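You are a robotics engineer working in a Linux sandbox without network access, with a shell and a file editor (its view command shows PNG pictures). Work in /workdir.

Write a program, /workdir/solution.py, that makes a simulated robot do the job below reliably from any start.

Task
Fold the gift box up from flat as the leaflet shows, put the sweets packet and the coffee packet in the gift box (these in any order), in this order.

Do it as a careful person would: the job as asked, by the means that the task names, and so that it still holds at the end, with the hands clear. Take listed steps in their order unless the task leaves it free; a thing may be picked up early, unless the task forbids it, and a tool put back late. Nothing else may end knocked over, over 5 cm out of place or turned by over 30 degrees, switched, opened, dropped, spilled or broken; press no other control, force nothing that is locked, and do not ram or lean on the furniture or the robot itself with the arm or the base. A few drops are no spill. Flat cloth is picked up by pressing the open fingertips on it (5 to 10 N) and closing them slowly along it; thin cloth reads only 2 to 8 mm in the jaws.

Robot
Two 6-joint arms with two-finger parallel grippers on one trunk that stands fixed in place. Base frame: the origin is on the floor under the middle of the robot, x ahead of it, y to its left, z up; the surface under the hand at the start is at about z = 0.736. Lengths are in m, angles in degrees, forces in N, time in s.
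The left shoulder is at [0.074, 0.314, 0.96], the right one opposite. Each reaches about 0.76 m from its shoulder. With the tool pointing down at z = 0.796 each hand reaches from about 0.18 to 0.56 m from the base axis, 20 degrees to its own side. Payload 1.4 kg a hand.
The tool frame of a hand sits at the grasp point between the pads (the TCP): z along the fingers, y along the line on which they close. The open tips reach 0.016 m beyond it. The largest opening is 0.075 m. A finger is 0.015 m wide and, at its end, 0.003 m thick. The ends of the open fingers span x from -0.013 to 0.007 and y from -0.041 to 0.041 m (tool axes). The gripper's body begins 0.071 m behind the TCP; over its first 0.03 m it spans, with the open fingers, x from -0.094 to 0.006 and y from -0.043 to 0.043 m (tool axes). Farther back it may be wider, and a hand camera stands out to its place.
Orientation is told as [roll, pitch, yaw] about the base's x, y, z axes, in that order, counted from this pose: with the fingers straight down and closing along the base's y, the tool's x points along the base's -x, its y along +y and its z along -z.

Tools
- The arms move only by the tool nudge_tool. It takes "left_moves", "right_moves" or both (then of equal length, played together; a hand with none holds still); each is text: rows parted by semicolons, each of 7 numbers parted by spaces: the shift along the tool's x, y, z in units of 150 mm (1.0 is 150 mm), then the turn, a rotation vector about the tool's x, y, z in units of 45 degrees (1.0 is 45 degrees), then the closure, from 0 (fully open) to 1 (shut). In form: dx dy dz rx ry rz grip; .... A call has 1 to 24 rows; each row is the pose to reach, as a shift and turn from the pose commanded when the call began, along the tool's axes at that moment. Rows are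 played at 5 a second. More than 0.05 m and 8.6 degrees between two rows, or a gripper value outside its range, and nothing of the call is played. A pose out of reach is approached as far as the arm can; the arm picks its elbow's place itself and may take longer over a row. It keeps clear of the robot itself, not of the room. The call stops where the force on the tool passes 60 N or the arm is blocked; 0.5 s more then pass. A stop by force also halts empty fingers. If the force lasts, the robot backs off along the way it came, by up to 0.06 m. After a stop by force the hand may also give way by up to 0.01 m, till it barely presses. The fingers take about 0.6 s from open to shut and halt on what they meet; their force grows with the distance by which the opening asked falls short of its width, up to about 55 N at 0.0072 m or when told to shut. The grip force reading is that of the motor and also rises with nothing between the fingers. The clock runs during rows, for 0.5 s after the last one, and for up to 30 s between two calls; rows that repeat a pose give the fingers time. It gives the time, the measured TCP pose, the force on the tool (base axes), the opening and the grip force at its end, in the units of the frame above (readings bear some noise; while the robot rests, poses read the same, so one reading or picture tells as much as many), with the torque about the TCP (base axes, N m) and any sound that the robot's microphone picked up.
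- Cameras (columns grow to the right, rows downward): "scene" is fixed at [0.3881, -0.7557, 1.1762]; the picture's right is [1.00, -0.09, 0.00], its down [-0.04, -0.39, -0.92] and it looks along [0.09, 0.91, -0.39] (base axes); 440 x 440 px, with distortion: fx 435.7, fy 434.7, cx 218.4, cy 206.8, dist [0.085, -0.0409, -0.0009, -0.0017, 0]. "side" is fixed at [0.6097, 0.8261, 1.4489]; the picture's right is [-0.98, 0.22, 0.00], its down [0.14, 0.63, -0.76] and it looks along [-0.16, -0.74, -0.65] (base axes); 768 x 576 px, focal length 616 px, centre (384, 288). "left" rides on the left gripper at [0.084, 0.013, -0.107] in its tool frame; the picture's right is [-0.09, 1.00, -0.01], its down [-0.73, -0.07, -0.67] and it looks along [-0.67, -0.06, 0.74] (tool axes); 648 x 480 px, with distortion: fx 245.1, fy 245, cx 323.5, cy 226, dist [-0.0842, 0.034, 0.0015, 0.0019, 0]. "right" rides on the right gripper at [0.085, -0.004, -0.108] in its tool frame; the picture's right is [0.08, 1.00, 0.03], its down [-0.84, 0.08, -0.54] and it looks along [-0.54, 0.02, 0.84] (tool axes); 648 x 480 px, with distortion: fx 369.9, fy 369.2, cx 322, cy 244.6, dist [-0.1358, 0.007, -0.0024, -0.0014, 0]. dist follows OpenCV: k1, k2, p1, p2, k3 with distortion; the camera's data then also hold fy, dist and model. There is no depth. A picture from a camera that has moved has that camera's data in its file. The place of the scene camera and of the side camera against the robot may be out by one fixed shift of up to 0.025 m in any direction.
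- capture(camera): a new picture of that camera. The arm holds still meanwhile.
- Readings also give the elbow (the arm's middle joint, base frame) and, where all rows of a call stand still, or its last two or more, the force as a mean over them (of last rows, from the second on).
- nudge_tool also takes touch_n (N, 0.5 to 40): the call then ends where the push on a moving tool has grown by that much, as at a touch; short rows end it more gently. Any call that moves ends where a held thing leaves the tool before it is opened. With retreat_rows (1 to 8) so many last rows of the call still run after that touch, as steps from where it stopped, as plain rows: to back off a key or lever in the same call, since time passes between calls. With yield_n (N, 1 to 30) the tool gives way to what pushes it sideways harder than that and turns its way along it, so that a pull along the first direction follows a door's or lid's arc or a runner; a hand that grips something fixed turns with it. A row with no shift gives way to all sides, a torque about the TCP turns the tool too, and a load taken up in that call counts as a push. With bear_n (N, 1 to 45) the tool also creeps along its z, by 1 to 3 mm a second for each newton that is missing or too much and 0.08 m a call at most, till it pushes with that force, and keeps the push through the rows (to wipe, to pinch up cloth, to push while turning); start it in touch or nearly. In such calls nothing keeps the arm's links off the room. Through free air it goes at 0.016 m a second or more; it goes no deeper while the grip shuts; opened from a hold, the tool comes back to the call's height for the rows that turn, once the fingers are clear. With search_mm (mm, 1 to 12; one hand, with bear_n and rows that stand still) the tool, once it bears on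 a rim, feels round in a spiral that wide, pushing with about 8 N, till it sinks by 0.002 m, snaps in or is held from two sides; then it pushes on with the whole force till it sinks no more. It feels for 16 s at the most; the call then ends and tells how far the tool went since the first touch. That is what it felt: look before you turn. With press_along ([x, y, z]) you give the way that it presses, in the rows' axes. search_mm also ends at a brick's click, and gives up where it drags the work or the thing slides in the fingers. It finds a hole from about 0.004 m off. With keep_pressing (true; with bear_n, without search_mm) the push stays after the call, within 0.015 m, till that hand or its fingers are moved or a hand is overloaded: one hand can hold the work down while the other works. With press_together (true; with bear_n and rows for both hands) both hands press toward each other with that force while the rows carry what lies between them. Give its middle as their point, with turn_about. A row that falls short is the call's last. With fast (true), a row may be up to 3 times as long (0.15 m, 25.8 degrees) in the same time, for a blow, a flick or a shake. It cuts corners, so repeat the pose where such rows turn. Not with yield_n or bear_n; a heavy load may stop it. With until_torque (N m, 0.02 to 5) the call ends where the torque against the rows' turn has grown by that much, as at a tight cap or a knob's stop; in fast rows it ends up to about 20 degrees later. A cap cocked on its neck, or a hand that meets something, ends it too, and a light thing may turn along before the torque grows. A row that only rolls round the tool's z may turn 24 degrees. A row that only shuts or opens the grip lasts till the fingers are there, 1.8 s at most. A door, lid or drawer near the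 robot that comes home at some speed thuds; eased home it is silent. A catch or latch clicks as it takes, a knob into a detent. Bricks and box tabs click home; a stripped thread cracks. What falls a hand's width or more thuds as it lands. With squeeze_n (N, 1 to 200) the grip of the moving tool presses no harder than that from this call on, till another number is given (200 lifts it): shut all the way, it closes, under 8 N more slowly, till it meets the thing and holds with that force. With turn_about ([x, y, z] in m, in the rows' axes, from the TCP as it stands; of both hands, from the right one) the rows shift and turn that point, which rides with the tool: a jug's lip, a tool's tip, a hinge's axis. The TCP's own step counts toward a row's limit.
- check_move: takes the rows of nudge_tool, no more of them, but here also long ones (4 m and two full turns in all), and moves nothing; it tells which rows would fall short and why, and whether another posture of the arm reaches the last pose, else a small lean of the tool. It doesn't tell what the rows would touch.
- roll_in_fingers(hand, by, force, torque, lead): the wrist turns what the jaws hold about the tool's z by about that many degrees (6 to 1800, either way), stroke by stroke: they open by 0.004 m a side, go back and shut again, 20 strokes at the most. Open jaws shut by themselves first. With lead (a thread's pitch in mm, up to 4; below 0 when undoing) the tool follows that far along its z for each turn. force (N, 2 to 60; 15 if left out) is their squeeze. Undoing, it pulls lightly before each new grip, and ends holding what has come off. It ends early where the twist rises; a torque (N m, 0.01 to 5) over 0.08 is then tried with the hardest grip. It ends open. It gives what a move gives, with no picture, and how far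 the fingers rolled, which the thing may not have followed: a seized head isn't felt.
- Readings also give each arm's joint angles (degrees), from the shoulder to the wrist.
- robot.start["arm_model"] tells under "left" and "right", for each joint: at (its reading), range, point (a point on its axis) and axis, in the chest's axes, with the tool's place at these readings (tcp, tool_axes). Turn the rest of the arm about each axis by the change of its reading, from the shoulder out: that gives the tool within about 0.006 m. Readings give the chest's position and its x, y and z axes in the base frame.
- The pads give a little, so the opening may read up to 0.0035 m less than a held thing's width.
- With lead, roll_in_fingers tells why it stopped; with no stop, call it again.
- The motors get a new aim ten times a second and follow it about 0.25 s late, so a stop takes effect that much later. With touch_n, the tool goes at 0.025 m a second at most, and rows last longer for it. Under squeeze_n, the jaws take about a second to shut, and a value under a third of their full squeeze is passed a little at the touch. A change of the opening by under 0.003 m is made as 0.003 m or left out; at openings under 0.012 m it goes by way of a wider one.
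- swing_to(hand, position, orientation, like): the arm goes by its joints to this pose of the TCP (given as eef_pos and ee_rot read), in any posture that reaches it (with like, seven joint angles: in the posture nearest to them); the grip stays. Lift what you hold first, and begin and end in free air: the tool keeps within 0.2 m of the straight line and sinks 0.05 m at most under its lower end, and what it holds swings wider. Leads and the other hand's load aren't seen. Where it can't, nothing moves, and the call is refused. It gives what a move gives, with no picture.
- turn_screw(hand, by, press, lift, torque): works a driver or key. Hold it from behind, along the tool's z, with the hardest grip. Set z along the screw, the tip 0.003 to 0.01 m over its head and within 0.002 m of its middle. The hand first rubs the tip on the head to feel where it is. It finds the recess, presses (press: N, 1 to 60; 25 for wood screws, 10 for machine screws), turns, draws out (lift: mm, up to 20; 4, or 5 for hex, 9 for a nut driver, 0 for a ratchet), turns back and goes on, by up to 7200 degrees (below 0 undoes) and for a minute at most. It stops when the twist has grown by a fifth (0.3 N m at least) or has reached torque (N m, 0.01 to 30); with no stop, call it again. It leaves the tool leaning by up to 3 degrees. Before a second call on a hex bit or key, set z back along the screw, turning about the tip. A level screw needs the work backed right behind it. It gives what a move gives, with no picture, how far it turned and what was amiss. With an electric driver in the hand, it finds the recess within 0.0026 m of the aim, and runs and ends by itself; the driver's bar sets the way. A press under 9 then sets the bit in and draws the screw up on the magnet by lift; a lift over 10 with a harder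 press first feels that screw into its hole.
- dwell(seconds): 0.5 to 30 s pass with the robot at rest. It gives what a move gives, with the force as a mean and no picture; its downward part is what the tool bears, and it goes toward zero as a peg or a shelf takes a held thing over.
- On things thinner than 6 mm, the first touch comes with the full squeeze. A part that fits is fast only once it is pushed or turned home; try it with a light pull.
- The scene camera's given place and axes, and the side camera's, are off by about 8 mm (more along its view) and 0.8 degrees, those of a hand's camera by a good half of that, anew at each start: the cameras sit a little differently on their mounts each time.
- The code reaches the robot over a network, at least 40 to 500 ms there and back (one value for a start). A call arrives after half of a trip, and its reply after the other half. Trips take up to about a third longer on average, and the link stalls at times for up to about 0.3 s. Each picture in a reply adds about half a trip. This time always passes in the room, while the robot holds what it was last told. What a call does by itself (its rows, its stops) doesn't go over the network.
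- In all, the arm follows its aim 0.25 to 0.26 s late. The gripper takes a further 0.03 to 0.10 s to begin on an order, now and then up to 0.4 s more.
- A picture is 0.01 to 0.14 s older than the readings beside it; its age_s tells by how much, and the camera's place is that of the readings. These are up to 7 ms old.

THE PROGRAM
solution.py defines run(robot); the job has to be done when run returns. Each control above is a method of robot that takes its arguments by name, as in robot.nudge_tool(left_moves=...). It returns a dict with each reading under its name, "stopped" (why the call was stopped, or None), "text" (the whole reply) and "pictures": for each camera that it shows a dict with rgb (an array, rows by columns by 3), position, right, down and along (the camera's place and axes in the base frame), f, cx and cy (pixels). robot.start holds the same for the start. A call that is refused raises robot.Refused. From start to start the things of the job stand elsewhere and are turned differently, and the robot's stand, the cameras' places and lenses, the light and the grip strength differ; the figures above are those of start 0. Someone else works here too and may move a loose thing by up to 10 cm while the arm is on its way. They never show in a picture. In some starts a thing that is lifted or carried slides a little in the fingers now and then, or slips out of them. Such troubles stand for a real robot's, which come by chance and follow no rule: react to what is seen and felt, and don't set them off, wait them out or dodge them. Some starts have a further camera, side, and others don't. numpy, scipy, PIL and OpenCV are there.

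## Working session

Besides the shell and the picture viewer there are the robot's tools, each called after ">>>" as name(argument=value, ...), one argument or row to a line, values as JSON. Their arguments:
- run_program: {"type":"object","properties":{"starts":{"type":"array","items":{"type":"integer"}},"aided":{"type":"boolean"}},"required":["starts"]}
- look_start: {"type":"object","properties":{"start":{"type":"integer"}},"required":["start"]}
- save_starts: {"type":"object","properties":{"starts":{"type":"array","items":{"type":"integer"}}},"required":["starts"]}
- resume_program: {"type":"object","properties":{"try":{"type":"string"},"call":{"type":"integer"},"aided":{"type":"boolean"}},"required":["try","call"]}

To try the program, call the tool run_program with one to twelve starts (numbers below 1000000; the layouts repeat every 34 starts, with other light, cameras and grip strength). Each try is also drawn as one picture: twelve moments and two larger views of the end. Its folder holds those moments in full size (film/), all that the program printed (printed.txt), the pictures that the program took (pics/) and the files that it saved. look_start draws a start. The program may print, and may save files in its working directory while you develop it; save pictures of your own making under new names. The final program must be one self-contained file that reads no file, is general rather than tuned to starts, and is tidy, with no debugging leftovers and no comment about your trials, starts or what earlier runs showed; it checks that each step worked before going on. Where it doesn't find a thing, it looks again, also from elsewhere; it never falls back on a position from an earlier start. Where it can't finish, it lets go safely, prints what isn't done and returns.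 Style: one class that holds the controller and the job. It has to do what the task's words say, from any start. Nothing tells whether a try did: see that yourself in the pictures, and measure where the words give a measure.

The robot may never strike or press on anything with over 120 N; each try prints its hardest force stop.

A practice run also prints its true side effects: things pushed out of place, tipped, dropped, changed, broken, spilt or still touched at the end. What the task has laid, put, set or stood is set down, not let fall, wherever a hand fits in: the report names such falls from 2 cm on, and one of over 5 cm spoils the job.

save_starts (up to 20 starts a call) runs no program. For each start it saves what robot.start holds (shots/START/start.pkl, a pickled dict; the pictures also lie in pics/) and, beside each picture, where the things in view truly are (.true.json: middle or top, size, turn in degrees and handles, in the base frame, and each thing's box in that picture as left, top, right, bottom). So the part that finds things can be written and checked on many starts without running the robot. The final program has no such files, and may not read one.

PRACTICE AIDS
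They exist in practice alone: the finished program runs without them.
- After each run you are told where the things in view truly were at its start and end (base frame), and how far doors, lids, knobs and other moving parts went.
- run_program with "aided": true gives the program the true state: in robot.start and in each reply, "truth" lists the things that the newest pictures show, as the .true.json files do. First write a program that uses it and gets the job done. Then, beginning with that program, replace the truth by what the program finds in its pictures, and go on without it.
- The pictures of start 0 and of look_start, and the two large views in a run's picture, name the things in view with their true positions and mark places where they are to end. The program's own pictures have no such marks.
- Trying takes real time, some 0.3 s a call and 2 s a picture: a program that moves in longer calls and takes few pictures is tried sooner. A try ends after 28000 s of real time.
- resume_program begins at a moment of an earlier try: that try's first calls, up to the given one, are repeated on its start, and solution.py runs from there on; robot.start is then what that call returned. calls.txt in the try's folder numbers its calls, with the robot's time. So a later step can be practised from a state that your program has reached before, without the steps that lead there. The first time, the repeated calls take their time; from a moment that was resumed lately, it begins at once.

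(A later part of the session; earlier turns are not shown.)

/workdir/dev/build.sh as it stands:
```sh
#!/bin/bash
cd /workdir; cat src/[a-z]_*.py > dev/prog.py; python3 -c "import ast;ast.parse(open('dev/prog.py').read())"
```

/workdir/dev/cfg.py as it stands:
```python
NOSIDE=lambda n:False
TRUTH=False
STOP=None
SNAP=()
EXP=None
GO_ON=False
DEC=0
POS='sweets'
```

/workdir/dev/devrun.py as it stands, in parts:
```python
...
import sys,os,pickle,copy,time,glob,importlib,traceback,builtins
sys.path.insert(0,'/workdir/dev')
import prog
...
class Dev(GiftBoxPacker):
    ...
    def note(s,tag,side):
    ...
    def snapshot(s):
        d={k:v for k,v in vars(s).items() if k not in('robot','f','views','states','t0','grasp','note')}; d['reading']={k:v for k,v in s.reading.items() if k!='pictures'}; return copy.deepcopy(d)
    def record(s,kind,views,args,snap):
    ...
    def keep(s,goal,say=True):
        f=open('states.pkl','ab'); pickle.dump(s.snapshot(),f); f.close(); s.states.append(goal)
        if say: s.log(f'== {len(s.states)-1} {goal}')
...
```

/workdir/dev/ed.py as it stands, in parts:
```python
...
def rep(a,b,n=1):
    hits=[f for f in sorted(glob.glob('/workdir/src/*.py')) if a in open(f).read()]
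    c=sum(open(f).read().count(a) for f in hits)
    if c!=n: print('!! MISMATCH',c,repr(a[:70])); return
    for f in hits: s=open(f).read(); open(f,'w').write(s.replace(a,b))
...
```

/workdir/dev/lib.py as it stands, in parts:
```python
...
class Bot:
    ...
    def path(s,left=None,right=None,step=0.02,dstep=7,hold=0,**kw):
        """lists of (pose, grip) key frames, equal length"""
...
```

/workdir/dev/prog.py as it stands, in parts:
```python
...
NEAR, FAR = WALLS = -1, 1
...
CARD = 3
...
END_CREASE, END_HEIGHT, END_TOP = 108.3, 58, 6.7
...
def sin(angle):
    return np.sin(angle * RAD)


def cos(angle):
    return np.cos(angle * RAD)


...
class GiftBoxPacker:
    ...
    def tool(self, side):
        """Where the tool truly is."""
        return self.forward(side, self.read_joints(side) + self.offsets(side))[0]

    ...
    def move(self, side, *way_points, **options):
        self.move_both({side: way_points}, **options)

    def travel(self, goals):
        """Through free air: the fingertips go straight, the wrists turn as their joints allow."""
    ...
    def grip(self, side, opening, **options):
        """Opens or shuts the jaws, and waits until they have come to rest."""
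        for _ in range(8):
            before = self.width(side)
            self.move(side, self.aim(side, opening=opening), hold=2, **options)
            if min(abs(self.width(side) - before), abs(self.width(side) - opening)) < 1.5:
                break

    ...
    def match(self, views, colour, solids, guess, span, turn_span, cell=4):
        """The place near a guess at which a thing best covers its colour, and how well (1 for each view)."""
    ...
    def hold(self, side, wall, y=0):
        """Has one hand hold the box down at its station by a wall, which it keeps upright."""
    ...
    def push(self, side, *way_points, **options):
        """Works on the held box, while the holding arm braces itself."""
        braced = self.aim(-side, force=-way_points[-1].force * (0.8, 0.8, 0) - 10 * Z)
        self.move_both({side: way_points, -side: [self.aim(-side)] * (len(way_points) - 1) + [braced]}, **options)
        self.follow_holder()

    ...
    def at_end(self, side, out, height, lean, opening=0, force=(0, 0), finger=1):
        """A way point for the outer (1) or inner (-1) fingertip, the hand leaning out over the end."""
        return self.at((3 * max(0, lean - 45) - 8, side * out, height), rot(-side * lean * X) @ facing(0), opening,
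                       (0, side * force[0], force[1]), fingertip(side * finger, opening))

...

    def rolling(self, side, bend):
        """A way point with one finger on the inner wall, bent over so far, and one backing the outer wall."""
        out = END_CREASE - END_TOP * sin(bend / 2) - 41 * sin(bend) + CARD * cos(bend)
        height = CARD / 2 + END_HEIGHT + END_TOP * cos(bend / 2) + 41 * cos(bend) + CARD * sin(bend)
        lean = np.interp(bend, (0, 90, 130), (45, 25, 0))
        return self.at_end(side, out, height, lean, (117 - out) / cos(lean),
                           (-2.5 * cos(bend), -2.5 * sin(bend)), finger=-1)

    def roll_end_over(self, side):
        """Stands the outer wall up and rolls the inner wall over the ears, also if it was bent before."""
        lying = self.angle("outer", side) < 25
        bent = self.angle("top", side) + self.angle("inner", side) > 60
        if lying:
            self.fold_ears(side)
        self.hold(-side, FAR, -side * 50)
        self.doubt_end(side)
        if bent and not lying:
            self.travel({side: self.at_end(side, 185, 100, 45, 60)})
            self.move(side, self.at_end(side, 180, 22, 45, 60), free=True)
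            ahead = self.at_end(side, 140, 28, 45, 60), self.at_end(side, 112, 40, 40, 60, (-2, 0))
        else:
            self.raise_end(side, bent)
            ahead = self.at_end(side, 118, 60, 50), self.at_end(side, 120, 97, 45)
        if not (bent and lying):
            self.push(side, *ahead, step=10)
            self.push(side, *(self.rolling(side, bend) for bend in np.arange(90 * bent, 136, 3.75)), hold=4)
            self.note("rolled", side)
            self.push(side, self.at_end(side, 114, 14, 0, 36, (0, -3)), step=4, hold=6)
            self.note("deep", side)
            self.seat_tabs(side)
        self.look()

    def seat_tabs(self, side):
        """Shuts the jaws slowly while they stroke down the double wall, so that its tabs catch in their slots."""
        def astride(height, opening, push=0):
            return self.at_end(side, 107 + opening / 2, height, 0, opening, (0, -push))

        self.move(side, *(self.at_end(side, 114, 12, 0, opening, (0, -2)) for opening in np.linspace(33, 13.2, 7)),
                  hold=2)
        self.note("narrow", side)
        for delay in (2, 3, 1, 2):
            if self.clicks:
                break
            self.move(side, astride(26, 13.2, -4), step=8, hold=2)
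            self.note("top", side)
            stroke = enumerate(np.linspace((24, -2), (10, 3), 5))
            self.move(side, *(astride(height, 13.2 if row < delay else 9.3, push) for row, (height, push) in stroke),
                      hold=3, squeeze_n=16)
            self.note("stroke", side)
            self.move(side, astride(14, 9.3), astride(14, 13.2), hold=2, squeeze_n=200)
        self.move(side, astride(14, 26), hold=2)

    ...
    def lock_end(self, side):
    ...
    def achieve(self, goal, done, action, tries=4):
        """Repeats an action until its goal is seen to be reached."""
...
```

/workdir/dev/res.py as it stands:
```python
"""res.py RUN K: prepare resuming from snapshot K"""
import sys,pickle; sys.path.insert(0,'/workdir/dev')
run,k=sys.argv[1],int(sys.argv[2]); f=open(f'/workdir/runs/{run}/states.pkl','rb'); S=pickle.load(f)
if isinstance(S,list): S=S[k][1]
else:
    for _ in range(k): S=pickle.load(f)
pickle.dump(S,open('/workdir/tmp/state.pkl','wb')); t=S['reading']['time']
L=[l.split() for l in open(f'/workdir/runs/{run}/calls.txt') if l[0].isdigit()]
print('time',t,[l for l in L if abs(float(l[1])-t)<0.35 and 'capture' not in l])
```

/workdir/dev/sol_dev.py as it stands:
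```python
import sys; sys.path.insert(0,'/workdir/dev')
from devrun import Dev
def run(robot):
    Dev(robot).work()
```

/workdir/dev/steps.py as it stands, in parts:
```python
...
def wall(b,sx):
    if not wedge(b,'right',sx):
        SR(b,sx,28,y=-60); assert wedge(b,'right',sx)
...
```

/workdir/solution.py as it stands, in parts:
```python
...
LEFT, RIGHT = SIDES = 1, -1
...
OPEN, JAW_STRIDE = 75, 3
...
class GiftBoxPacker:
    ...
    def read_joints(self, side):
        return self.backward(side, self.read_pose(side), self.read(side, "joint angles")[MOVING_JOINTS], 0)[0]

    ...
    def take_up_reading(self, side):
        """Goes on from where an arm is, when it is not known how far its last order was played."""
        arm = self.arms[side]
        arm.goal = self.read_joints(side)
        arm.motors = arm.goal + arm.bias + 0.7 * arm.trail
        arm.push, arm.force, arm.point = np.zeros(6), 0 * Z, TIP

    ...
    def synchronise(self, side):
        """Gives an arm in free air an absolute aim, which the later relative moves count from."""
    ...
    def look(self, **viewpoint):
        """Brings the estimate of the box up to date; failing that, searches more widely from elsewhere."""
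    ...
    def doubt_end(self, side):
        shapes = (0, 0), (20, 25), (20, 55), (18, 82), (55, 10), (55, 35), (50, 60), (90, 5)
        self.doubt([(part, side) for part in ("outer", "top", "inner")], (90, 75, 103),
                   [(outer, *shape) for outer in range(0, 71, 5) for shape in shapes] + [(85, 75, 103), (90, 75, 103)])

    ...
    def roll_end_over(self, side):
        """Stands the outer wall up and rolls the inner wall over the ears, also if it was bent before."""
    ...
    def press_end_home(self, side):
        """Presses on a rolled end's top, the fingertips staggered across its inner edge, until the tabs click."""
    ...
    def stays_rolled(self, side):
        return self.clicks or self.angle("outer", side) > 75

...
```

```bash
cd /workdir; cat >> dev/exp.py <<'E'

def adopt(s,side=LEFT):
    old=s.read_joints(-side); s.reading=s.robot.start; arm=s.arms[-side]; d=s.read_joints(-side)-old; arm.goal=arm.goal+d; arm.motors=arm.motors+d
    s.take_up_reading(side); s.arms[side].opening=OPEN; s.synchronise(side); s.clicks=0; s.doubt_end(side); s.look()
def popped(s):
    adopt(s); s.keep('adopted'); s.press_end_home(LEFT)
    for _ in range(2):
        if s.stays_rolled(LEFT): break
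        s.keep('reroll'); s.roll_end_over(LEFT)
    s.keep('end')
E
sed -i "s/^EXP=.*/EXP='popped'/; s/^DEC=.*/DEC=1/" dev/cfg.py; python3 dev/res.py 132_start159 91; cp dev/sol_dev.py solution.py
```

```text
time 689.0 [['446', '689.0', 's', 'nudge_tool']]
```

>>> resume_program(
  try="128_start159",
  call=377,
  aided=true,
)

```text
start 159: the program ran to its end; ended at 721 s after 65 calls; force stops 0; side effects: giftbox front is still touched; picture: runs/133_start159/film.png
truly, at the start (base frame, m): gift box middle [0.428, 0.075, 0.749], turned 47.0 degrees; sweets packet middle [0.345, 0.299, 0.764], turned 145.0 degrees; gift box inside top [0.425, 0.078, 0.751], turned 47.0 degrees; coffee packet middle [0.441, -0.369, 0.764], turned -11.0 degrees; gift box left inner wall middle [0.29, -0.072, 0.749], turned to 0.0 degrees (shut 90.0, open 0.0); gift box left wall top middle [0.311, -0.048, 0.749], turned to 0.0 degrees (shut 90.0, open 0.0); gift box left outer wall middle [0.334, -0.025, 0.749], turned to 0.0 degrees (shut 90.0, open 0.0); gift box left front ear middle [0.404, -0.087, 0.749], turned to 0.0 degrees (shut 90.0, open 0.0); gift box left back ear middle [0.267, 0.042, 0.749], turned to 0.0 degrees (shut 90.0, open 0.0); gift box front wall middle [0.497, 0.01, 0.749], turned to 0.0 degrees (shut 90.0, open 0.0); gift box back wall middle [0.358, 0.141, 0.749], turned to 0.0 degrees (shut 90.0, open 0.0); gift box right back ear middle [0.451, 0.238, 0.749], turned to 0.0 degrees (shut 90.0, open 0.0); gift box right front ear middle [0.589, 0.109, 0.749], turned to 0.0 degrees (shut 90.0, open 0.0); gift box right outer wall middle [0.522, 0.176, 0.749], turned to 0.0 degrees (shut 90.0, open 0.0)
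truly, at the end (base frame, m): gift box middle [0.409, -0.043, 0.754], turned 91.0 degrees; sweets packet middle [0.388, 0.365, 0.764], turned -180.0 degrees; gift box inside top [0.405, -0.043, 0.756], turned 91.0 degrees; coffee packet middle [0.441, -0.369, 0.764], turned -11.0 degrees; gift box front wall middle [0.475, -0.043, 0.784], turned to 90.1 degrees (shut 90.0, open 0.0); gift box left wall top middle [0.41, -0.151, 0.808], turned to 84.7 degrees (shut 90.0, open 0.0); gift box left inner wall middle [0.41, -0.146, 0.78], turned to 94.6 degrees (shut 90.0, open 0.0); gift box left outer wall middle [0.41, -0.153, 0.779], turned to 89.5 degrees (shut 90.0, open 0.0); gift box right inner wall middle [0.407, 0.08, 0.829], turned to 76.6 degrees (shut 90.0, open 0.0); gift box right wall top middle [0.407, 0.101, 0.809], turned to 12.1 degrees (shut 90.0, open 0.0); gift box back wall middle [0.343, -0.045, 0.783], turned to 91.2 degrees (shut 90.0, open 0.0); gift box right outer wall middle [0.407, 0.082, 0.782], turned to 51.4 degrees (shut 90.0, open 0.0); gift box right front ear middle [0.444, 0.061, 0.787], turned to 89.5 degrees (shut 90.0, open 0.0); gift box right back ear middle [0.371, 0.061, 0.786], turned to 88.3 degrees (shut 90.0, open 0.0); leaflet middle [0.781, -0.07, 0.88], turned -82.0 degrees
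truly, parts that move: gift box left inner wall turns from 90 (shut) to 0 (open) degrees: 0 at the start, 0 to 110.4 on the way, 94.6 at the end; gift box left wall top turns from 90 (shut) to 0 (open) degrees: 0 at the start, 0 to 98.9 on the way, 84.7 at the end; gift box left outer wall turns from 90 (shut) to 0 (open) degrees: 0 at the start, 0 to 90.4 on the way, 89.5 at the end; gift box left front ear turns from 90 (shut) to 0 (open) degrees: 0 at the start, 0 to 156.7 on the way, 89.6 at the end; gift box left back ear turns from 90 (shut) to 0 (open) degrees: 0 at the start, -37.9 to 149.5 on the way, 89.6 at the end; gift box front wall turns from 90 (shut) to 0 (open) degrees: 0 at the start, 0 to 113.1 on the way, 90.1 at the end; gift box back wall turns from 90 (shut) to 0 (open) degrees: 0 at the start, 0 to 151 on the way, 91.2 at the end; gift box right back ear turns from 90 (shut) to 0 (open) degrees: 0 at the start, -37.9 to 147.7 on the way, 88.3 at the end
```

```bash
cd /workdir; cat > dev/lg.sh <<'E'
#!/bin/bash
# lg.sh [side to drop]: last run's log, short
cd /workdir; d=$(ls -d runs/[0-9]* | tail -1); grep -v '^ALL\|^STRIDES\|^cams\|^resumed' $d/log.txt | sed -E "s/ ${1:-R}\[[^]]*\]//g; s/!! stopped in (row [0-9]+).*left the tool.*/LT \1/" | cut -c1-170
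E
chmod +x dev/lg.sh; dev/lg.sh
```

```text
look37 600s q0.96 [391,-56,0] W[88,87] L[81,82|86.0,66.1,100.2] err[-6,3,0] z-2 TRUE W[88,88] L[90,90|89.5,70.5,104.4]
== 0 adopted
  1[press] 612s m[0,0,0] W[88,88] L[90,90|89.4,72.0,102.0] |l [-1,101,61] lag[1,-1,1] F[0,2,21] w11 g0.1
  2[press] 618s m[0,0,0] W[88,88] L[90,90|89.3,72.7,100.7] |l [1,98,61] lag[-1,-2,1] F[-3,1,17] w11 g0.0
look38 625s q0.90 [391,-55,0] W[88,87] L[81,83|59.7,63.2,35.1] err[-6,3,0] z-2 TRUE W[88,88] L[86,89|51.5,52.9,64.3]
== 3 reroll
  4[rolled] 640s m[-1,3,0] tilt2 W[88,91] L[89,110|85.6,-4,122.6] |l [-4,69,44] lag[-4,6,-8] F[-1,-1,7] w50 g29.2
  5[deep] 643s m[0,0,0] tilt2 W[88,91] L[89,108|85.5,-6,124.9] |l [-5,104,40] lag[-3,6,-27] F[1,2,16] w50 g53.2
  6[narrow] 645s m[1,0,1] tilt1 W[88,90] L[89,102|83.0,-4,125.3] |l [-3,98,40] lag[-5,16,-28] F[4,-5,11] w50 g53.3
  7[top] 647s m[2,2,0] tilt1 W[88,90] L[89,99|81.5,-3,125.1] |l [-2,101,43] lag[-6,12,-18] F[-5,2,-4] w50 g53.0
  8[stroke] 649s m[3,2,0] W[88,90] L[89,98|81.5,1,122.2] |l [-3,98,38] lag[-5,14,-28] F[-2,0,15] w50 g18.0
  9[top] 652s m[3,2,0] W[88,89] L[89,95|81.8,-3,125.5] |l [-2,101,41] lag[-6,13,-16] F[-2,1,-4] w50 g52.1
  10[stroke] 654s m[3,2,0] W[88,89] L[89,90|81.4,1,122.5] |l [-2,100,37] lag[-7,12,-27] F[-3,0,15] w50 g17.2
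  11[top] 657s m[3,3,0] W[88,89] L[89,89|81.9,-2,126.0] |l [-2,102,40] lag[-6,12,-15] F[-4,2,-3] w49 g51.7
  12[stroke] 659s m[3,3,0] W[88,89] L[89,89|81.8,1,123.2] |l [-1,100,37] lag[-7,12,-27] F[-1,0,15] w50 g17.6
  13[top] 662s m[2,6,0] tilt1 W[88,89] L[89,89|82.2,-3,126.7] |l [-2,104,43] lag[-6,10,-18] F[-4,3,-3] w49 g52.2
  14[stroke] 664s m[3,6,0] W[88,89] L[89,89|82.5,1,123.8] |l [-2,101,36] lag[-6,11,-26] F[1,0,16] w49 g17.4
look39 672s q0.92 [400,-40,0] W[88,87] L[81,82|54.6,11,65.3] err[-4,3,0] z-3 TRUE W[88,90] L[86,89|51.4,12,76.6]
== 15 reroll
  16[rolled] 687s m[0,2,1] tilt1 W[91,90] L[118,89|72.1,12,106.3] |l [-3,79,37] lag[-5,-3,-2] F[1,-2,5] w55 g54.2
  17[deep] 690s m[-2,-2,1] W[91,90] L[120,89|73.2,12,106.4] |l [-6,113,33] lag[-2,-2,-19] F[-2,4,13] w55 g53.8
  18[narrow] 693s m[-2,-2,1] W[91,90] L[118,89|72.0,12,107.1] |l [-3,106,33] lag[-5,8,-22] F[4,-6,9] w55 g52.7
  19[top] 694s m[-1,-1,1] tilt1 W[91,90] L[89,89|71.0,12,107.4] |l [-3,106,38] lag[-5,7,-12] F[-2,0,-4] w55 g52.7
  20[stroke] 696s m[-1,-1,1] W[91,90] L[89,90|71.1,12,106.9] |l [-3,105,32] lag[-5,6,-22] F[0,-2,15] w55 g17.1
  21[top] 699s m[-1,-1,1] W[91,90] L[89,90|70.9,12,107.2] |l [-3,106,37] lag[-4,7,-11] F[-5,3,-4] w55 g53.7
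  22[stroke] 701s m[-1,-1,1] W[91,90] L[89,91|71.1,12,106.8] |l [-4,103,32] lag[-4,8,-22] F[1,0,15] w55 g17.7
  23[top] 704s m[-1,-1,1] W[91,90] L[89,90|71.2,12,107.4] |l [-4,107,36] lag[-4,7,-10] F[-4,1,-4] w55 g54.3
  24[stroke] 706s m[-1,-1,1] W[91,90] L[89,90|71.2,12,107.0] |l [-4,104,32] lag[-4,8,-22] F[2,-1,14] w55 g16.9
  25[top] 709s m[-1,-1,1] W[91,90] L[89,89|71.1,11,107.5] |l [-3,107,37] lag[-5,7,-12] F[-4,2,-4] w55 g54.0
  26[stroke] 712s m[-1,-1,1] W[91,90] L[90,91|71.2,12,107.1] |l [-4,103,32] lag[-4,9,-22] F[3,-2,16] w55 g17.0
look40 720s q0.91 [405,-40,1] W[88,87] L[82,82|56.2,9,64.8] err[-4,3,0] z-2 TRUE W[91,90] L[88,90|51.4,12,76.6]
== 27 end
```

```bash
cd /workdir; cat > tmp/a.py <<'E'
import glob,re
for f in sorted(glob.glob('runs/*/log.txt')):
    if int(f[5:8])<63: continue
    o=[]
    for l in open(f):
        if 'heard: click' in l and o: o.append('C'*l.count('click'))
        m=re.match(r'\s+\d+\[(narrow|top|stroke|press)\].* \|([lr]) .* w(\d+)',l)
        if m:
            a=re.search(m[2].upper()+r'\[[^|\]]*\|([^\]]*)\]',l)
            if not a: continue
            v=[float(x) for x in a[1].split(',')]
            if m[1]=='narrow': o.append('\n   '+m[2])
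            if m[1]!='press': o.append(f"{m[1][0]}{v[1]:.0f}/{v[1]+v[2]-100:.0f}"+(f"w{m[3]}" if m[1]=='stroke' else ''))
            else: o.append(f"P{v[1]:.0f}")
    if o: print(f[5:-8],' '.join(o).replace('\n   ','| '))
E
python3 tmp/a.py
```

```text
063_start1 | r n70/76 t70/76 s79/81w9 t78/79 s79/79w11 t79/79 s80/79w11 t80/79 CC s80/79w11 P81 P87 | l n0/-100 t0/-100 s0/-100w10 t0/-100 s0/-100w10 t0/-100 s0/-100w10 t0/-100 s0/-100w10 | l n70/76 t70/76 s74/80w9 t77/79 CC s82/81w10 P82 P91
063_start10 | r n72/75 t71/74 s72/80w9 t76/79 CC s82/80w10 P86 P86 | l n70/77 t70/77 s80/80w10 t80/79 CC s82/79w10 P82 P92
063_start11 | r n71/76 t71/76 s74/80w9 t78/79 CC s82/80w11 P82 P92 | l n70/76 t70/76 CC s80/80w9 P85 P86
063_start12 | r n70/78 t70/78 s70/80w8 t71/75 s75/80w9 t76/79 CC s81/80w10 P83 P91 | l n70/78 t70/78 s70/80w9 t70/79 s74/80w10 t74/79 CC s80/79w11 P84 P87
063_start13 | r n70/78 t70/78 s70/80w9 t70/79 s71/80w9 t70/79 s76/80w8 t77/79 CC s82/80w10 P89 P95 CC | l n81/80 P87 P88
065_start14 | r n71/76 t70/76 CC s80/80w10 P88 P95 | l n71/76 t71/76 CC s80/80w10 P88 P94
065_start15 | r n70/79 t70/79 s76/79w13 t80/79 CC s82/80w9 P92 P95 | l n71/75 t71/76 CC s82/80w10 P86 P92
065_start16 | r n70/77 t70/77 s70/80w9 t77/79 CC s82/80w10 P90 P92 | l n70/77 t70/78 s70/80w9 t70/79 s73/80w9 t76/79 CC s82/80w13 P83 P93
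065_start18 | r n71/75 t70/76 s70/77w10 t70/77 s71/80w9 t71/74 s78/80w10 t78/79 CC s82/80w10 P89 P94 | l n71/76 t71/76 CC s80/80w10 P90 P94
065_start35 | r n71/76 t70/76 s78/81w8 t79/80 CC s81/79w10 P85 P94 | l n70/76 t70/76 s75/81w8 t77/79 CC s82/80w10 P82 P91
065_start43 | r n70/78 t70/78 CC s80/80w10 P89 P90 | l n72/75 t71/75 CC s81/81w11 P93 P95
066_start20 | r n71/76 t70/76 CC s81/80w10 P90 P91 | l n70/76 t70/76 CC s81/81w10 P89 P92
066_start27 | r n70/75 t70/76 CC s81/80w9 P89 P89 | l n70/78 t70/79 s77/79w13 t80/79 CC s83/81w10 P87 P87
066_start32 | r n71/76 t71/76 s72/80w9 t78/79 CC s82/80w10 P89 P90 | l n71/76 t70/75 CC s80/80w10 P83 P87
066_start33 | r n70/76 t70/76 CC s81/80w10 P81 P85 | l n70/76 t70/76 s79/81w9 t80/80 CC s83/80w11 P92 P92
066_start53 | r n71/76 t71/76 CC s80/80w10 P85 P86 | l n70/78 t70/79 s74/79w13 t80/79 CC s83/81w10 P88 P88
132_start159 | r n70/78 t70/78 s69/80w8 t70/74 s72/80w10 t74/80 s78/80w14 t78/80 s79/79w14 CC P80 P82 CC | l n80/79 P88 P88
132_start163 | r n70/75 t70/76 s76/80w9 t77/79 CC s82/80w10 P88 P90 | l n71/76 t70/76 s70/77w11 t70/77 s72/80w9 t76/79 CC s81/79w14 P82 P90
133_start159 P72 P73 | l n-4/21 t-3/22 s1/23w50 t-3/22 s1/24w50 t-2/24 s1/24w50 t-3/24 s1/25w49 | l n12/19 t12/19 s12/19w55 t12/19 s12/19w55 t12/19 s12/19w55 t11/18 s12/19w55
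```

```bash
cd /workdir; cat dev/ed.py; cat > tmp/e.py <<'E'
import sys; sys.path.insert(0,'/workdir/dev')
from ed import *
rep('''    def rolling(self, side, bend):
        """A way point with one finger on the inner wall, bent over so far, and one backing the outer wall."""
        out = END_CREASE - END_TOP * sin(bend / 2) - 41 * sin(bend) + CARD * cos(bend)
        height = CARD / 2 + END_HEIGHT + END_TOP * cos(bend / 2) + 41 * cos(bend) + CARD * sin(bend)
        lean = np.interp(bend, (0, 90, 130), (45, 25, 0))
        return self.at_end(side, out, height, lean, (117 - out) / cos(lean),
''','''    def rolling(self, side, bend, bent):
        """A way point with one finger on the inner wall, bent over so far, and one backing the outer wall.

        A wall that was bent before does not pull the outer wall upright, so both fingers work closer in.
        """
        lever, backing = (28, 111) if bent else (41, 117)
        out = END_CREASE - END_TOP * sin(bend / 2) - lever * sin(bend) + CARD * cos(bend)
        height = CARD / 2 + END_HEIGHT + END_TOP * cos(bend / 2) + lever * cos(bend) + CARD * sin(bend)
        lean = np.interp(bend, (0, 90, 130), (45, 25, 0))
        return self.at_end(side, out, height, lean, (backing - out) / cos(lean),
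''')
rep("self.at_end(side, 140, 28, 45, 60), self.at_end(side, 112, 40, 40, 60, (-2, 0))","self.at_end(side, 140, 28, 45, 60), self.at_end(side, END_CREASE, 42, 40, 48, (-3, 0))")
rep("""            self.push(side, *(self.rolling(side, bend) for bend in""","""            self.note("ahead", side)
            self.push(side, *(self.rolling(side, bend, bent) for bend in""")
rep("for delay in (2, 3, 1, 2):","for delay in (2, 3, 1) * 3:")
E
python3 tmp/e.py; dev/build.sh; cat >> dev/exp.py <<'E'
def reroll(s):
    seat=s.seat_tabs; s.seat_tabs=lambda side:s.grip(side,60)
    for _ in range(3):
        s.keep('reroll'); s.roll_end_over(LEFT)
    del s.seat_tabs; s.keep('end')
E
sed -i "s/'grasp','note')/'grasp','note','seat_tabs')/" dev/devrun.py
sed -i "s/^EXP=.*/EXP='reroll'/" dev/cfg.py; python3 dev/res.py 133_start159 3
```

```text
import glob
def rep(a,b,n=1):
    hits=[f for f in sorted(glob.glob('/workdir/src/*.py')) if a in open(f).read()]
    c=sum(open(f).read().count(a) for f in hits)
    if c!=n: print('!! MISMATCH',c,repr(a[:70])); return
    for f in hits: s=open(f).read(); open(f,'w').write(s.replace(a,b))
def method(name,text):
    """replace a whole method (or delete it with text='')"""
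    import re
    for f in sorted(glob.glob('/workdir/src/*.py')):
        s=open(f).read(); m=re.search(r'(    @staticmethod\n)?    def '+name+r'\(.*?(?=\n    (def |@|# ---)|\n\ndef |\Z)',s,re.S)
        if m: open(f,'w').write(s[:m.start()]+(text.strip('\n')+'\n' if text else '')+(s[m.end()+(not text):] or ('\n' if text else ''))); return
    print('!! NO METHOD',name)
time 625.1 [['391', '625.1', 's', 'nudge_tool']]
```

>>> resume_program(
  try="133_start159",
  call=391,
  aided=true,
)

```text
start 159: the program ran to its end; ended at 698 s after 34 calls; force stops 0; side effects: giftbox front is still touched; picture: runs/134_start159/film.png
truly, at the start (base frame, m): gift box middle [0.428, 0.075, 0.749], turned 47.0 degrees; sweets packet middle [0.345, 0.299, 0.764], turned 145.0 degrees; gift box inside top [0.425, 0.078, 0.751], turned 47.0 degrees; coffee packet middle [0.441, -0.369, 0.764], turned -11.0 degrees; gift box left inner wall middle [0.29, -0.072, 0.749], turned to 0.0 degrees (shut 90.0, open 0.0); gift box left wall top middle [0.311, -0.048, 0.749], turned to 0.0 degrees (shut 90.0, open 0.0); gift box left outer wall middle [0.334, -0.025, 0.749], turned to 0.0 degrees (shut 90.0, open 0.0); gift box left front ear middle [0.404, -0.087, 0.749], turned to 0.0 degrees (shut 90.0, open 0.0); gift box left back ear middle [0.267, 0.042, 0.749], turned to 0.0 degrees (shut 90.0, open 0.0); gift box front wall middle [0.497, 0.01, 0.749], turned to 0.0 degrees (shut 90.0, open 0.0); gift box back wall middle [0.358, 0.141, 0.749], turned to 0.0 degrees (shut 90.0, open 0.0); gift box right back ear middle [0.451, 0.238, 0.749], turned to 0.0 degrees (shut 90.0, open 0.0); gift box right front ear middle [0.589, 0.109, 0.749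], turned to 0.0 degrees (shut 90.0, open 0.0); gift box right outer wall middle [0.522, 0.176, 0.749], turned to 0.0 degrees (shut 90.0, open 0.0)
truly, at the end (base frame, m): gift box middle [0.402, -0.054, 0.751], turned 90.0 degrees; sweets packet middle [0.388, 0.365, 0.764], turned -180.0 degrees; gift box inside top [0.398, -0.054, 0.753], turned 90.0 degrees; coffee packet middle [0.441, -0.369, 0.764], turned -11.0 degrees; gift box front wall middle [0.469, -0.054, 0.779], turned to 90.5 degrees (shut 90.0, open 0.0); gift box left wall top middle [0.404, -0.16, 0.809], turned to 84.7 degrees (shut 90.0, open 0.0); gift box left inner wall middle [0.403, -0.156, 0.781], turned to 94.6 degrees (shut 90.0, open 0.0); gift box left outer wall middle [0.403, -0.163, 0.78], turned to 89.5 degrees (shut 90.0, open 0.0); gift box left back ear middle [0.366, -0.16, 0.78], turned to 89.6 degrees (shut 90.0, open 0.0); gift box right wall top middle [0.402, 0.089, 0.801], turned to 43.4 degrees (shut 90.0, open 0.0); gift box right inner wall middle [0.402, 0.062, 0.815], turned to 63.3 degrees (shut 90.0, open 0.0); gift box back wall middle [0.335, -0.055, 0.781], turned to 88.0 degrees (shut 90.0, open 0.0); gift box right outer wall middle [0.402, 0.072, 0.775], turned to 51.7 degrees (shut 90.0, open 0.0); gift box right front ear middle [0.438, 0.051, 0.779], turned to 89.3 degrees (shut 90.0, open 0.0); gift box right back ear middle [0.364, 0.052, 0.781], turned to 85.7 degrees (shut 90.0, open 0.0); leaflet middle [0.781, -0.07, 0.88], turned -82.0 degrees
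truly, parts that move: gift box left inner wall turns from 90 (shut) to 0 (open) degrees: 0 at the start, 0 to 94.6 on the way, 94.6 at the end; gift box left wall top turns from 90 (shut) to 0 (open) degrees: 0 at the start, 0 to 84.7 on the way, 84.7 at the end; gift box left outer wall turns from 90 (shut) to 0 (open) degrees: 0 at the start, 0 to 89.5 on the way, 89.5 at the end; gift box left front ear turns from 90 (shut) to 0 (open) degrees: 0 at the start, 0 to 89.6 on the way, 89.6 at the end; gift box left back ear turns from 90 (shut) to 0 (open) degrees: 0 at the start, 0 to 89.6 on the way, 89.6 at the end; gift box front wall turns from 90 (shut) to 0 (open) degrees: 0 at the start, 0 to 91.3 on the way, 90.5 at the end; gift box back wall turns from 90 (shut) to 0 (open) degrees: 0 at the start, 0 to 88 on the way, 88 at the end; gift box right back ear turns from 90 (shut) to 0 (open) degrees: 0 at the start, 0 to 90 on the way, 85.7 at the end
```

```bash
cd /workdir; dev/lg.sh
```

```text
== 0 reroll
  1[ahead] 633s m[-1,-2,1] W[88,88] L[90,90|90.4,52.9,64.3] |l [-9,105,41] lag[0,1,1] F[0,4,-4] w48 g0.7
  2[rolled] 637s m[0,4,0] W[88,88] L[89,89|83.9,54.3,79.6] |l [-4,90,48] lag[-4,-6,-3] F[-3,1,5] w31 g0.3
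  3[deep] 641s m[-1,0,0] W[88,88] L[89,89|87.3,60.8,90.5] |l [-9,108,10] lag[1,2,4] F[-2,3,3] w36 g0.6
look39 647s q0.91 [393,-53,0] W[88,87] L[82,84|59.3,62.2,36.5] err[-6,3,1] z-2 TRUE W[88,89] L[86,89|51.6,53.9,63.8]
== 4 reroll
  5[ahead] 657s m[-1,0,1] W[88,89] L[90,90|90.4,53.9,63.8] |l [-6,106,41] lag[-2,1,1] F[-1,4,-5] w48 g0.9
  6[rolled] 662s m[-1,5,0] W[88,89] L[89,89|84.0,54.2,80.1] |l [-4,91,47] lag[-5,-6,-3] F[-3,1,5] w31 g0.1
  7[deep] 665s m[0,1,0] W[88,88] L[89,89|87.4,58.6,92.9] |l [-7,109,10] lag[-1,1,4] F[1,0,3] w36 g0.4
look40 672s q0.90 [394,-51,0] W[88,87] L[83,85|59.7,62.8,35.6] err[-6,4,0] z-2 TRUE W[88,89] L[86,89|51.7,54.2,63.5]
== 8 reroll
  9[ahead] 682s m[-1,0,0] W[88,89] L[90,90|90.4,54.2,63.5] |l [-9,106,40] lag[0,1,2] F[0,4,-4] w48 g1.0
   LT row 18
  10[rolled] 688s m[0,5,0] W[88,89] L[89,89|84.4,45.8,90.3] |l [-5,91,46] lag[-3,-5,-2] F[0,-2,6] w29 g2.0
  11[deep] 692s m[0,1,0] W[88,89] L[89,89|87.4,56.2,95.0] |l [-7,109,10] lag[-1,1,4] F[0,2,4] w36 g0.4
look41 698s q0.88 [398,-51,1] W[88,87] L[83,85|51.6,33.5,72.8] err[-4,3,0] z-2 TRUE W[88,90] L[86,89|51.7,43.4,63.3]
== 12 end
```

```bash
cd /workdir; cat >> dev/exp.py <<'E'
def relock(s):
    s.achieve('locking',lambda:LEFT in s.locked,lambda:s.lock_end(LEFT),2); s.keep('end')
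E
sed -i "s/^EXP=.*/EXP='relock'/" dev/cfg.py; python3 dev/res.py 133_start159 27
```

```text
time 720.4 [['439', '720.4', 's', 'nudge_tool']]
```

>>> resume_program(
  try="133_start159",
  call=439,
  aided=true,
)

```text
start 159: the program ran to its end; ended at 1094 s after 210 calls; force stops 0; side effects: giftbox front is still touched; picture: runs/135_start159/film.png
truly, at the start (base frame, m): gift box middle [0.428, 0.075, 0.749], turned 47.0 degrees; sweets packet middle [0.345, 0.299, 0.764], turned 145.0 degrees; gift box inside top [0.425, 0.078, 0.751], turned 47.0 degrees; coffee packet middle [0.441, -0.369, 0.764], turned -11.0 degrees; gift box left inner wall middle [0.29, -0.072, 0.749], turned to 0.0 degrees (shut 90.0, open 0.0); gift box left wall top middle [0.311, -0.048, 0.749], turned to 0.0 degrees (shut 90.0, open 0.0); gift box left outer wall middle [0.334, -0.025, 0.749], turned to 0.0 degrees (shut 90.0, open 0.0); gift box left front ear middle [0.404, -0.087, 0.749], turned to 0.0 degrees (shut 90.0, open 0.0); gift box left back ear middle [0.267, 0.042, 0.749], turned to 0.0 degrees (shut 90.0, open 0.0); gift box front wall middle [0.497, 0.01, 0.749], turned to 0.0 degrees (shut 90.0, open 0.0); gift box back wall middle [0.358, 0.141, 0.749], turned to 0.0 degrees (shut 90.0, open 0.0); gift box right back ear middle [0.451, 0.238, 0.749], turned to 0.0 degrees (shut 90.0, open 0.0); gift box right front ear middle [0.589, 0.109, 0.749], turned to 0.0 degrees (shut 90.0, open 0.0); gift box right outer wall middle [0.522, 0.176, 0.749], turned to 0.0 degrees (shut 90.0, open 0.0)
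truly, at the end (base frame, m): gift box middle [0.406, -0.051, 0.749], turned 89.0 degrees; sweets packet middle [0.388, 0.365, 0.764], turned -180.0 degrees; gift box inside top [0.402, -0.051, 0.751], turned 89.0 degrees; coffee packet middle [0.441, -0.369, 0.764], turned -11.0 degrees; gift box front wall middle [0.473, -0.052, 0.779], turned to 90.2 degrees (shut 90.0, open 0.0); gift box left wall top middle [0.405, -0.156, 0.808], turned to 84.6 degrees (shut 90.0, open 0.0); gift box left inner wall middle [0.405, -0.153, 0.779], turned to 94.7 degrees (shut 90.0, open 0.0); gift box left outer wall middle [0.405, -0.16, 0.779], turned to 89.5 degrees (shut 90.0, open 0.0); gift box right inner wall middle [0.407, 0.069, 0.814], turned to 79.7 degrees (shut 90.0, open 0.0); gift box right wall top middle [0.408, 0.094, 0.799], turned to 23.0 degrees (shut 90.0, open 0.0); gift box back wall middle [0.34, -0.05, 0.779], turned to 91.3 degrees (shut 90.0, open 0.0); gift box right outer wall middle [0.407, 0.075, 0.773], turned to 52.0 degrees (shut 90.0, open 0.0); gift box right front ear middle [0.444, 0.054, 0.777], turned to 89.7 degrees (shut 90.0, open 0.0); gift box right back ear middle [0.371, 0.055, 0.777], turned to 88.3 degrees (shut 90.0, open 0.0); leaflet middle [0.781, -0.07, 0.88], turned -82.0 degrees
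truly, parts that move: gift box left inner wall turns from 90 (shut) to 0 (open) degrees: 0 at the start, 0 to 94.7 on the way, 94.7 at the end; gift box left wall top turns from 90 (shut) to 0 (open) degrees: 0 at the start, 0 to 84.7 on the way, 84.6 at the end; gift box left outer wall turns from 90 (shut) to 0 (open) degrees: 0 at the start, 0 to 89.6 on the way, 89.5 at the end; gift box left front ear turns from 90 (shut) to 0 (open) degrees: 0 at the start, 0 to 89.6 on the way, 89.6 at the end; gift box left back ear turns from 90 (shut) to 0 (open) degrees: 0 at the start, 0 to 0 on the way, 0 at the end; gift box front wall turns from 90 (shut) to 0 (open) degrees: 0 at the start, 0 to 91.2 on the way, 90.2 at the end; gift box back wall turns from 90 (shut) to 0 (open) degrees: 0 at the start, 0 to 91.3 on the way, 91.3 at the end; gift box right back ear turns from 90 (shut) to 0 (open) degrees: 0 at the start, 0 to 119.8 on the way, 88.3 at the end
```

```bash
cd /workdir; dev/lg.sh | head -50
```

```text
== 0 locking
== 1 rolling the left end over
look41 725s q0.93 [400,-48,0] W[88,87] L[82,82|54.6,10,68.4] err[-4,3,0] z-2 TRUE W[91,90] L[88,90|51.3,12,76.5]
  2[ahead] 734s m[-1,-5,0] tilt1 W[91,89] L[90,90|90.4,23,76.8] |l [-5,101,41] lag[-3,3,1] F[-1,3,-5] w48 g0.7
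  3[rolled] 738s m[0,0,0] W[91,89] L[89,90|83.4,27,104.8] |l [-1,86,48] lag[-7,-1,-4] F[-2,0,6] w32 g1.8
  4[deep] 742s m[-1,-4,0] W[91,89] L[90,90|88.1,32.7,116.9] |l [-6,105,14] lag[-3,5,0] F[2,0,5] w35 g1.0
   LT row 9
  5[narrow] 745s m[0,-3,-1] W[91,90] L[90,90|90.4,53.1,122.2] |l [-2,108,8] lag[-6,6,4] F[6,-6,-2] w13 g1.3
  6[top] 747s m[0,-3,-1] tilt1 W[91,90] L[90,90|90.4,52.4,122.4] |l [-2,108,22] lag[-6,5,4] F[0,0,-8] w13 g1.8
   LT row 6
  7[stroke] 751s m[0,-3,-1] W[91,90] L[90,90|90.5,57.7,121.7] |l [-3,107,6] lag[-6,5,4] F[2,-2,4] w9 g23.2
  8[top] 754s m[0,-3,-1] tilt1 W[91,90] L[90,90|90.4,53.6,121.1] |l [-3,108,23] lag[-5,5,3] F[0,-1,-6] w13 g0.8
   LT row 6
  9[stroke] 758s m[0,-3,-1] W[91,90] L[90,90|90.5,58.4,121.0] |l [-1,109,6] lag[-7,3,4] F[0,-3,3] w9 g27.8
  10[top] 762s m[0,-3,-1] tilt2 W[91,91] L[90,90|90.3,53.7,120.9] |l [-4,106,24] lag[-4,7,2] F[0,0,-6] w13 g1.4
   LT row 4
  11[stroke] 766s m[0,-3,-1] W[91,90] L[90,90|90.5,58.0,121.4] |l [-2,109,7] lag[-6,3,3] F[-2,-1,4] w9 g24.6
  12[top] 768s m[0,-3,-1] tilt2 W[91,91] L[90,90|90.3,53.7,120.8] |l [-4,107,23] lag[-4,7,3] F[0,0,-6] w13 g1.1
   LT row 5
  13[stroke] 772s m[0,-3,-1] tilt1 W[91,91] L[90,90|90.4,58.1,120.5] |l [-2,108,14] lag[-7,4,-4] F[-2,2,4] w10 g3.2
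  14[top] 774s m[0,-2,-1] tilt2 W[91,91] L[90,90|90.2,54.7,119.5] |l [-2,108,26] lag[-6,5,0] F[0,0,-7] w13 g1.6
   LT row 8
   LT row 1
  15[stroke] 780s m[0,-3,-1] W[91,90] L[90,90|90.4,57.9,119.6] |l [-3,106,9] lag[-5,5,1] F[1,-1,4] w12 g2.9
  16[top] 783s m[0,-3,-1] tilt2 W[91,91] L[90,90|90.3,53.7,120.3] |l [-3,108,23] lag[-5,5,2] F[0,-2,-7] w13 g1.7
   LT row 5
  17[stroke] 786s m[0,-3,-1] tilt1 W[91,91] L[90,90|90.5,58.0,121.5] |l [-3,109,9] lag[-6,3,1] F[-3,1,3] w9 g24.3
  18[top] 789s m[0,-2,-1] tilt2 W[91,91] L[90,90|90.3,52.6,121.1] |l [-2,108,27] lag[-6,5,-1] F[0,-1,-7] w13 g1.3
   LT row 6
  19[stroke] 793s m[0,-2,-1] W[91,90] L[90,90|90.5,57.7,121.7] |l [-3,107,7] lag[-5,5,3] F[-1,1,8] w9 g24.7
  20[top] 796s m[0,-3,-1] tilt1 W[91,91] L[90,90|90.3,54.1,120.7] |l [-3,109,23] lag[-5,5,3] F[0,-1,-7] w13 g1.1
   LT row 6
   LT row 1
  21[stroke] 800s m[1,-3,-1] W[91,90] L[90,90|90.4,58.6,120.2] |l [-2,107,14] lag[-6,5,-4] F[-2,1,7] w10 g3.0
  22[top] 804s m[0,-3,-1] tilt1 W[91,91] L[90,90|90.4,54.8,121.1] |l [-3,109,25] lag[-5,5,1] F[3,-2,-6] w12 g1.6
  23[stroke] 806s m[0,-2,-1] W[91,90] L[90,90|90.5,58.1,120.7] |l [-1,108,14] lag[-7,3,-4] F[-1,-1,6] w10 g4.9
look42 814s q0.91 [401,-47,0] W[88,87] L[82,82|48.0,8,87.6] err[-5,3,0] z-2 TRUE W[91,90] L[88,90|51.9,23,76.9]
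== 24 rolling the left end over
  25[ahead] 824s m[-1,-4,1] W[91,90] L[90,90|90.0,23,77.0] |l [-6,104,39] lag[0,2,3] F[0,3,-5] w48 g0.9
  26[rolled] 829s m[-1,2,1] W[91,90] L[89,90|83.2,27,103.9] |l [-4,90,49] lag[-4,-4,-4] F[-3,0,6] w31 g2.5
  27[deep] 832s m[-2,-2,1] W[91,90] L[90,90|88.3,25,123.1] |l [-7,108,10] lag[-2,3,3] F[-1,2,4] w35 g5.1
  28[narrow] 835s m[-2,-1,1] W[91,90] L[90,90|90.6,44.7,127.7] |l [-4,110,6] lag[-4,4,6] F[4,-6,-2] w14 g13.0
   LT row 4
  29[top] 838s m[-1,1,0] tilt2 W[91,90] L[90,90|90.5,52.1,122.7] |l [-4,112,22] lag[-4,1,4] F[3,-3,-9] w13 g2.8
   LT row 7
  30[stroke] 841s m[-1,0,0] W[91,90] L[90,90|90.5,58.2,120.7] |l [-4,110,10] lag[-4,2,0] F[1,-1,6] w9 g4.5
  31[top] 844s m[-2,-1,1] tilt2 W[91,91] L[90,90|90.4,52.2,121.7] |l [-7,109,24] lag[-1,5,1] F[1,1,-7] w13 g2.0
   LT row 6
   LT row 2
   LT row 1
```

```bash
cd /workdir; cat >> dev/exp.py <<'E'
def plunge(s,side=LEFT):
    for w in (26,20,20):
        s.keep('plunge'); s.hold(-side,FAR,-side*50); s.doubt_end(side)
        s.travel({side: s.at_end(side, 185, 100, 45, 60)})
        s.move(side, s.at_end(side, 180, 22, 45, 60), free=True)
        s.push(side,s.at_end(side, 140, 28, 45, 60), s.at_end(side, END_CREASE, 42, 40, 48, (-3, 0)),step=10); s.note('ahead',side)
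        for k in ((END_CREASE,53,38,w+5,(-3,0)),(END_CREASE,46,30,w+3,(-3,-5)),(109,35,20,w+1,(-2,-6)),(110,26,10,w,(-1,-5)),(111,16,0,w,(0,-3))):
            s.push(side,s.at_end(side,*k),step=4,turn_step=3,hold=3); s.note('pl',side)
        s.push(side,s.at_end(side, 114, 14, 0, 36, (0, -3)), step=4, hold=2); s.note('deep',side); s.grip(side,60); s.look()
    s.keep('end')
E
sed -i "s/^EXP=.*/EXP='plunge'/" dev/cfg.py; python3 dev/res.py 133_start159 27
```

```text
time 720.4 [['439', '720.4', 's', 'nudge_tool']]
```

>>> resume_program(
  try="133_start159",
  call=439,
  aided=true,
)

```text
start 159: the program ran to its end; ended at 813 s after 52 calls; force stops 0; side effects: giftbox front is still touched; picture: runs/136_start159/film.png
truly, at the start (base frame, m): gift box middle [0.428, 0.075, 0.749], turned 47.0 degrees; sweets packet middle [0.345, 0.299, 0.764], turned 145.0 degrees; gift box inside top [0.425, 0.078, 0.751], turned 47.0 degrees; coffee packet middle [0.441, -0.369, 0.764], turned -11.0 degrees; gift box left inner wall middle [0.29, -0.072, 0.749], turned to 0.0 degrees (shut 90.0, open 0.0); gift box left wall top middle [0.311, -0.048, 0.749], turned to 0.0 degrees (shut 90.0, open 0.0); gift box left outer wall middle [0.334, -0.025, 0.749], turned to 0.0 degrees (shut 90.0, open 0.0); gift box left front ear middle [0.404, -0.087, 0.749], turned to 0.0 degrees (shut 90.0, open 0.0); gift box left back ear middle [0.267, 0.042, 0.749], turned to 0.0 degrees (shut 90.0, open 0.0); gift box front wall middle [0.497, 0.01, 0.749], turned to 0.0 degrees (shut 90.0, open 0.0); gift box back wall middle [0.358, 0.141, 0.749], turned to 0.0 degrees (shut 90.0, open 0.0); gift box right back ear middle [0.451, 0.238, 0.749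], turned to 0.0 degrees (shut 90.0, open 0.0); gift box right front ear middle [0.589, 0.109, 0.749], turned to 0.0 degrees (shut 90.0, open 0.0); gift box right outer wall middle [0.522, 0.176, 0.749], turned to 0.0 degrees (shut 90.0, open 0.0)
truly, at the end (base frame, m): gift box middle [0.403, -0.054, 0.749], turned 90.0 degrees; sweets packet middle [0.388, 0.365, 0.764], turned -180.0 degrees; gift box inside top [0.399, -0.054, 0.751], turned 90.0 degrees; coffee packet middle [0.441, -0.369, 0.764], turned -11.0 degrees; gift box front wall middle [0.47, -0.054, 0.778], turned to 89.7 degrees (shut 90.0, open 0.0); gift box left wall top middle [0.404, -0.159, 0.808], turned to 84.7 degrees (shut 90.0, open 0.0); gift box left inner wall middle [0.404, -0.156, 0.779], turned to 94.6 degrees (shut 90.0, open 0.0); gift box left outer wall middle [0.404, -0.163, 0.779], turned to 89.5 degrees (shut 90.0, open 0.0); gift box right inner wall middle [0.402, 0.067, 0.816], turned to 76.1 degrees (shut 90.0, open 0.0); gift box right wall top middle [0.402, 0.091, 0.798], turned to 21.1 degrees (shut 90.0, open 0.0); gift box back wall middle [0.337, -0.054, 0.779], turned to 91.2 degrees (shut 90.0, open 0.0); gift box right outer wall middle [0.402, 0.072, 0.772], turned to 51.8 degrees (shut 90.0, open 0.0); gift box right front ear middle [0.439, 0.051, 0.777], turned to 89.8 degrees (shut 90.0, open 0.0); gift box right back ear middle [0.366, 0.051, 0.777], turned to 88.2 degrees (shut 90.0, open 0.0); leaflet middle [0.781, -0.07, 0.88], turned -82.0 degrees
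truly, parts that move: gift box left inner wall turns from 90 (shut) to 0 (open) degrees: 0 at the start, 0 to 94.6 on the way, 94.6 at the end; gift box left wall top turns from 90 (shut) to 0 (open) degrees: 0 at the start, 0 to 84.7 on the way, 84.7 at the end; gift box left outer wall turns from 90 (shut) to 0 (open) degrees: 0 at the start, 0 to 89.5 on the way, 89.5 at the end; gift box left front ear turns from 90 (shut) to 0 (open) degrees: 0 at the start, 0 to 0 on the way, 0 at the end; gift box left back ear turns from 90 (shut) to 0 (open) degrees: 0 at the start, 0 to 0 on the way, 0 at the end; gift box front wall turns from 90 (shut) to 0 (open) degrees: 0 at the start, 0 to 90.1 on the way, 89.7 at the end; gift box back wall turns from 90 (shut) to 0 (open) degrees: 0 at the start, 0 to 91.2 on the way, 91.2 at the end; gift box right back ear turns from 90 (shut) to 0 (open) degrees: 0 at the start, 0 to 90 on the way, 88.2 at the end
```

```bash
cd /workdir; dev/lg.sh | head -50
```

```text
== 0 plunge
look41 725s q0.93 [400,-48,0] W[88,87] L[82,82|54.8,9,70.1] err[-4,4,0] z-2 TRUE W[91,90] L[88,90|51.3,12,76.5]
  1[ahead] 734s m[0,-4,0] tilt1 W[91,89] L[90,90|90.4,23,76.7] |l [-5,101,41] lag[-3,3,1] F[-1,3,-5] w48 g1.3
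  2[pl] 736s m[0,-4,0] tilt1 W[91,89] L[89,90|84.7,28,85.4] |l [-4,107,48] lag[-4,2,5] F[0,0,0] w31 g1.1
  3[pl] 737s m[0,-4,0] tilt1 W[91,89] L[90,90|90.3,33.8,90.7] |l [-6,103,44] lag[-2,5,1] F[-5,4,4] w27 g0.4
  4[pl] 739s m[0,-2,0] W[91,90] L[90,90|86.7,45.2,100.6] |l [-5,108,30] lag[-3,4,4] F[-4,4,3] w27 g0.0
  5[pl] 742s m[-1,-1,0] W[91,90] L[90,90|88.8,42.1,115.3] |l [-5,109,22] lag[-3,2,4] F[-3,3,2] w24 g1.5
  6[pl] 744s m[0,-1,0] W[91,90] L[90,90|89.1,45.5,115.0] |l [-4,109,17] lag[-4,2,-1] F[-6,5,3] w25 g0.7
  7[deep] 745s m[-1,-2,0] W[91,90] L[90,90|88.1,43.8,109.4] |l [-7,111,14] lag[-2,2,0] F[-5,5,3] w37 g0.2
look42 752s q0.92 [400,-49,0] W[88,87] L[82,82|51.1,40.5,47.3] err[-5,4,0] z-2 TRUE W[91,90] L[88,90|51.7,18,75.8]
== 8 plunge
  9[ahead] 763s m[0,-4,1] tilt1 W[91,89] L[90,90|89.0,23,76.7] |l [-3,103,42] lag[-3,2,0] F[2,3,-5] w49 g0.2
  10[pl] 765s m[0,-3,1] tilt1 W[91,90] L[89,90|83.5,32.7,99.7] |l [-3,109,47] lag[-4,1,6] F[6,-2,-5] w24 g4.2
   LT row 4
  11[pl] 769s m[0,-3,1] tilt1 W[91,89] L[90,89|86.3,30,111.3] |l [-3,107,42] lag[-5,1,4] F[-3,4,3] w22 g4.1
  12[pl] 771s m[1,-1,1] W[91,90] L[90,90|88.3,46.6,109.0] |l [-3,108,31] lag[-4,3,4] F[-5,3,3] w21 g0.7
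  13[pl] 773s m[1,0,1] W[91,90] L[90,90|89.1,49.8,112.5] |l [-3,108,24] lag[-5,2,2] F[-5,4,4] w20 g1.0
  14[pl] 775s m[1,1,1] W[91,90] L[90,90|89.5,51.0,115.1] |l [-4,109,17] lag[-5,2,-1] F[-5,5,4] w20 g0.5
  15[deep] 777s m[1,0,1] W[91,90] L[90,90|87.6,40.2,109.1] |l [-6,109,10] lag[-1,4,4] F[-7,5,1] w36 g0.4
look43 783s q0.91 [398,-51,1] W[88,87] L[83,83|47.4,9,87.0] err[-5,3,1] z-2 TRUE W[91,90] L[88,90|51.7,23,76.4]
== 16 plunge
  17[ahead] 794s m[-1,-4,0] W[91,90] L[90,90|90.4,23,76.7] |l [-7,104,40] lag[-2,1,2] F[1,2,-5] w48 g1.4
  18[pl] 796s m[0,-3,0] tilt1 W[91,90] L[89,90|85.8,33.6,97.4] |l [-5,109,45] lag[-1,1,8] F[0,0,-8] w25 g2.8
  19[pl] 798s m[1,-3,0] W[91,89] L[90,90|90.4,35.7,100.6] |l [-7,106,42] lag[-1,3,4] F[-5,4,3] w23 g0.8
  20[pl] 800s m[0,0,0] W[91,90] L[90,90|88.6,43.3,113.2] |l [-8,110,33] lag[-1,2,2] F[-5,4,5] w20 g1.5
  21[pl] 802s m[-1,0,0] W[91,90] L[90,90|89.2,50.6,112.5] |l [-7,110,25] lag[-1,1,1] F[-5,6,4] w20 g1.1
  22[pl] 804s m[-1,1,0] W[91,90] L[90,90|89.6,51.4,115.3] |l [-6,111,18] lag[-2,1,-2] F[-6,4,4] w20 g0.8
  23[deep] 806s m[0,0,0] W[91,90] L[90,90|87.4,45.0,104.5] |l [-7,111,12] lag[0,2,2] F[-8,5,1] w36 g0.2
look44 812s q0.93 [398,-52,1] W[88,87] L[84,83|47.6,10,86.5] err[-5,2,0] z-2 TRUE W[91,90] L[88,90|51.8,21,76.1]
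== 24 end
```

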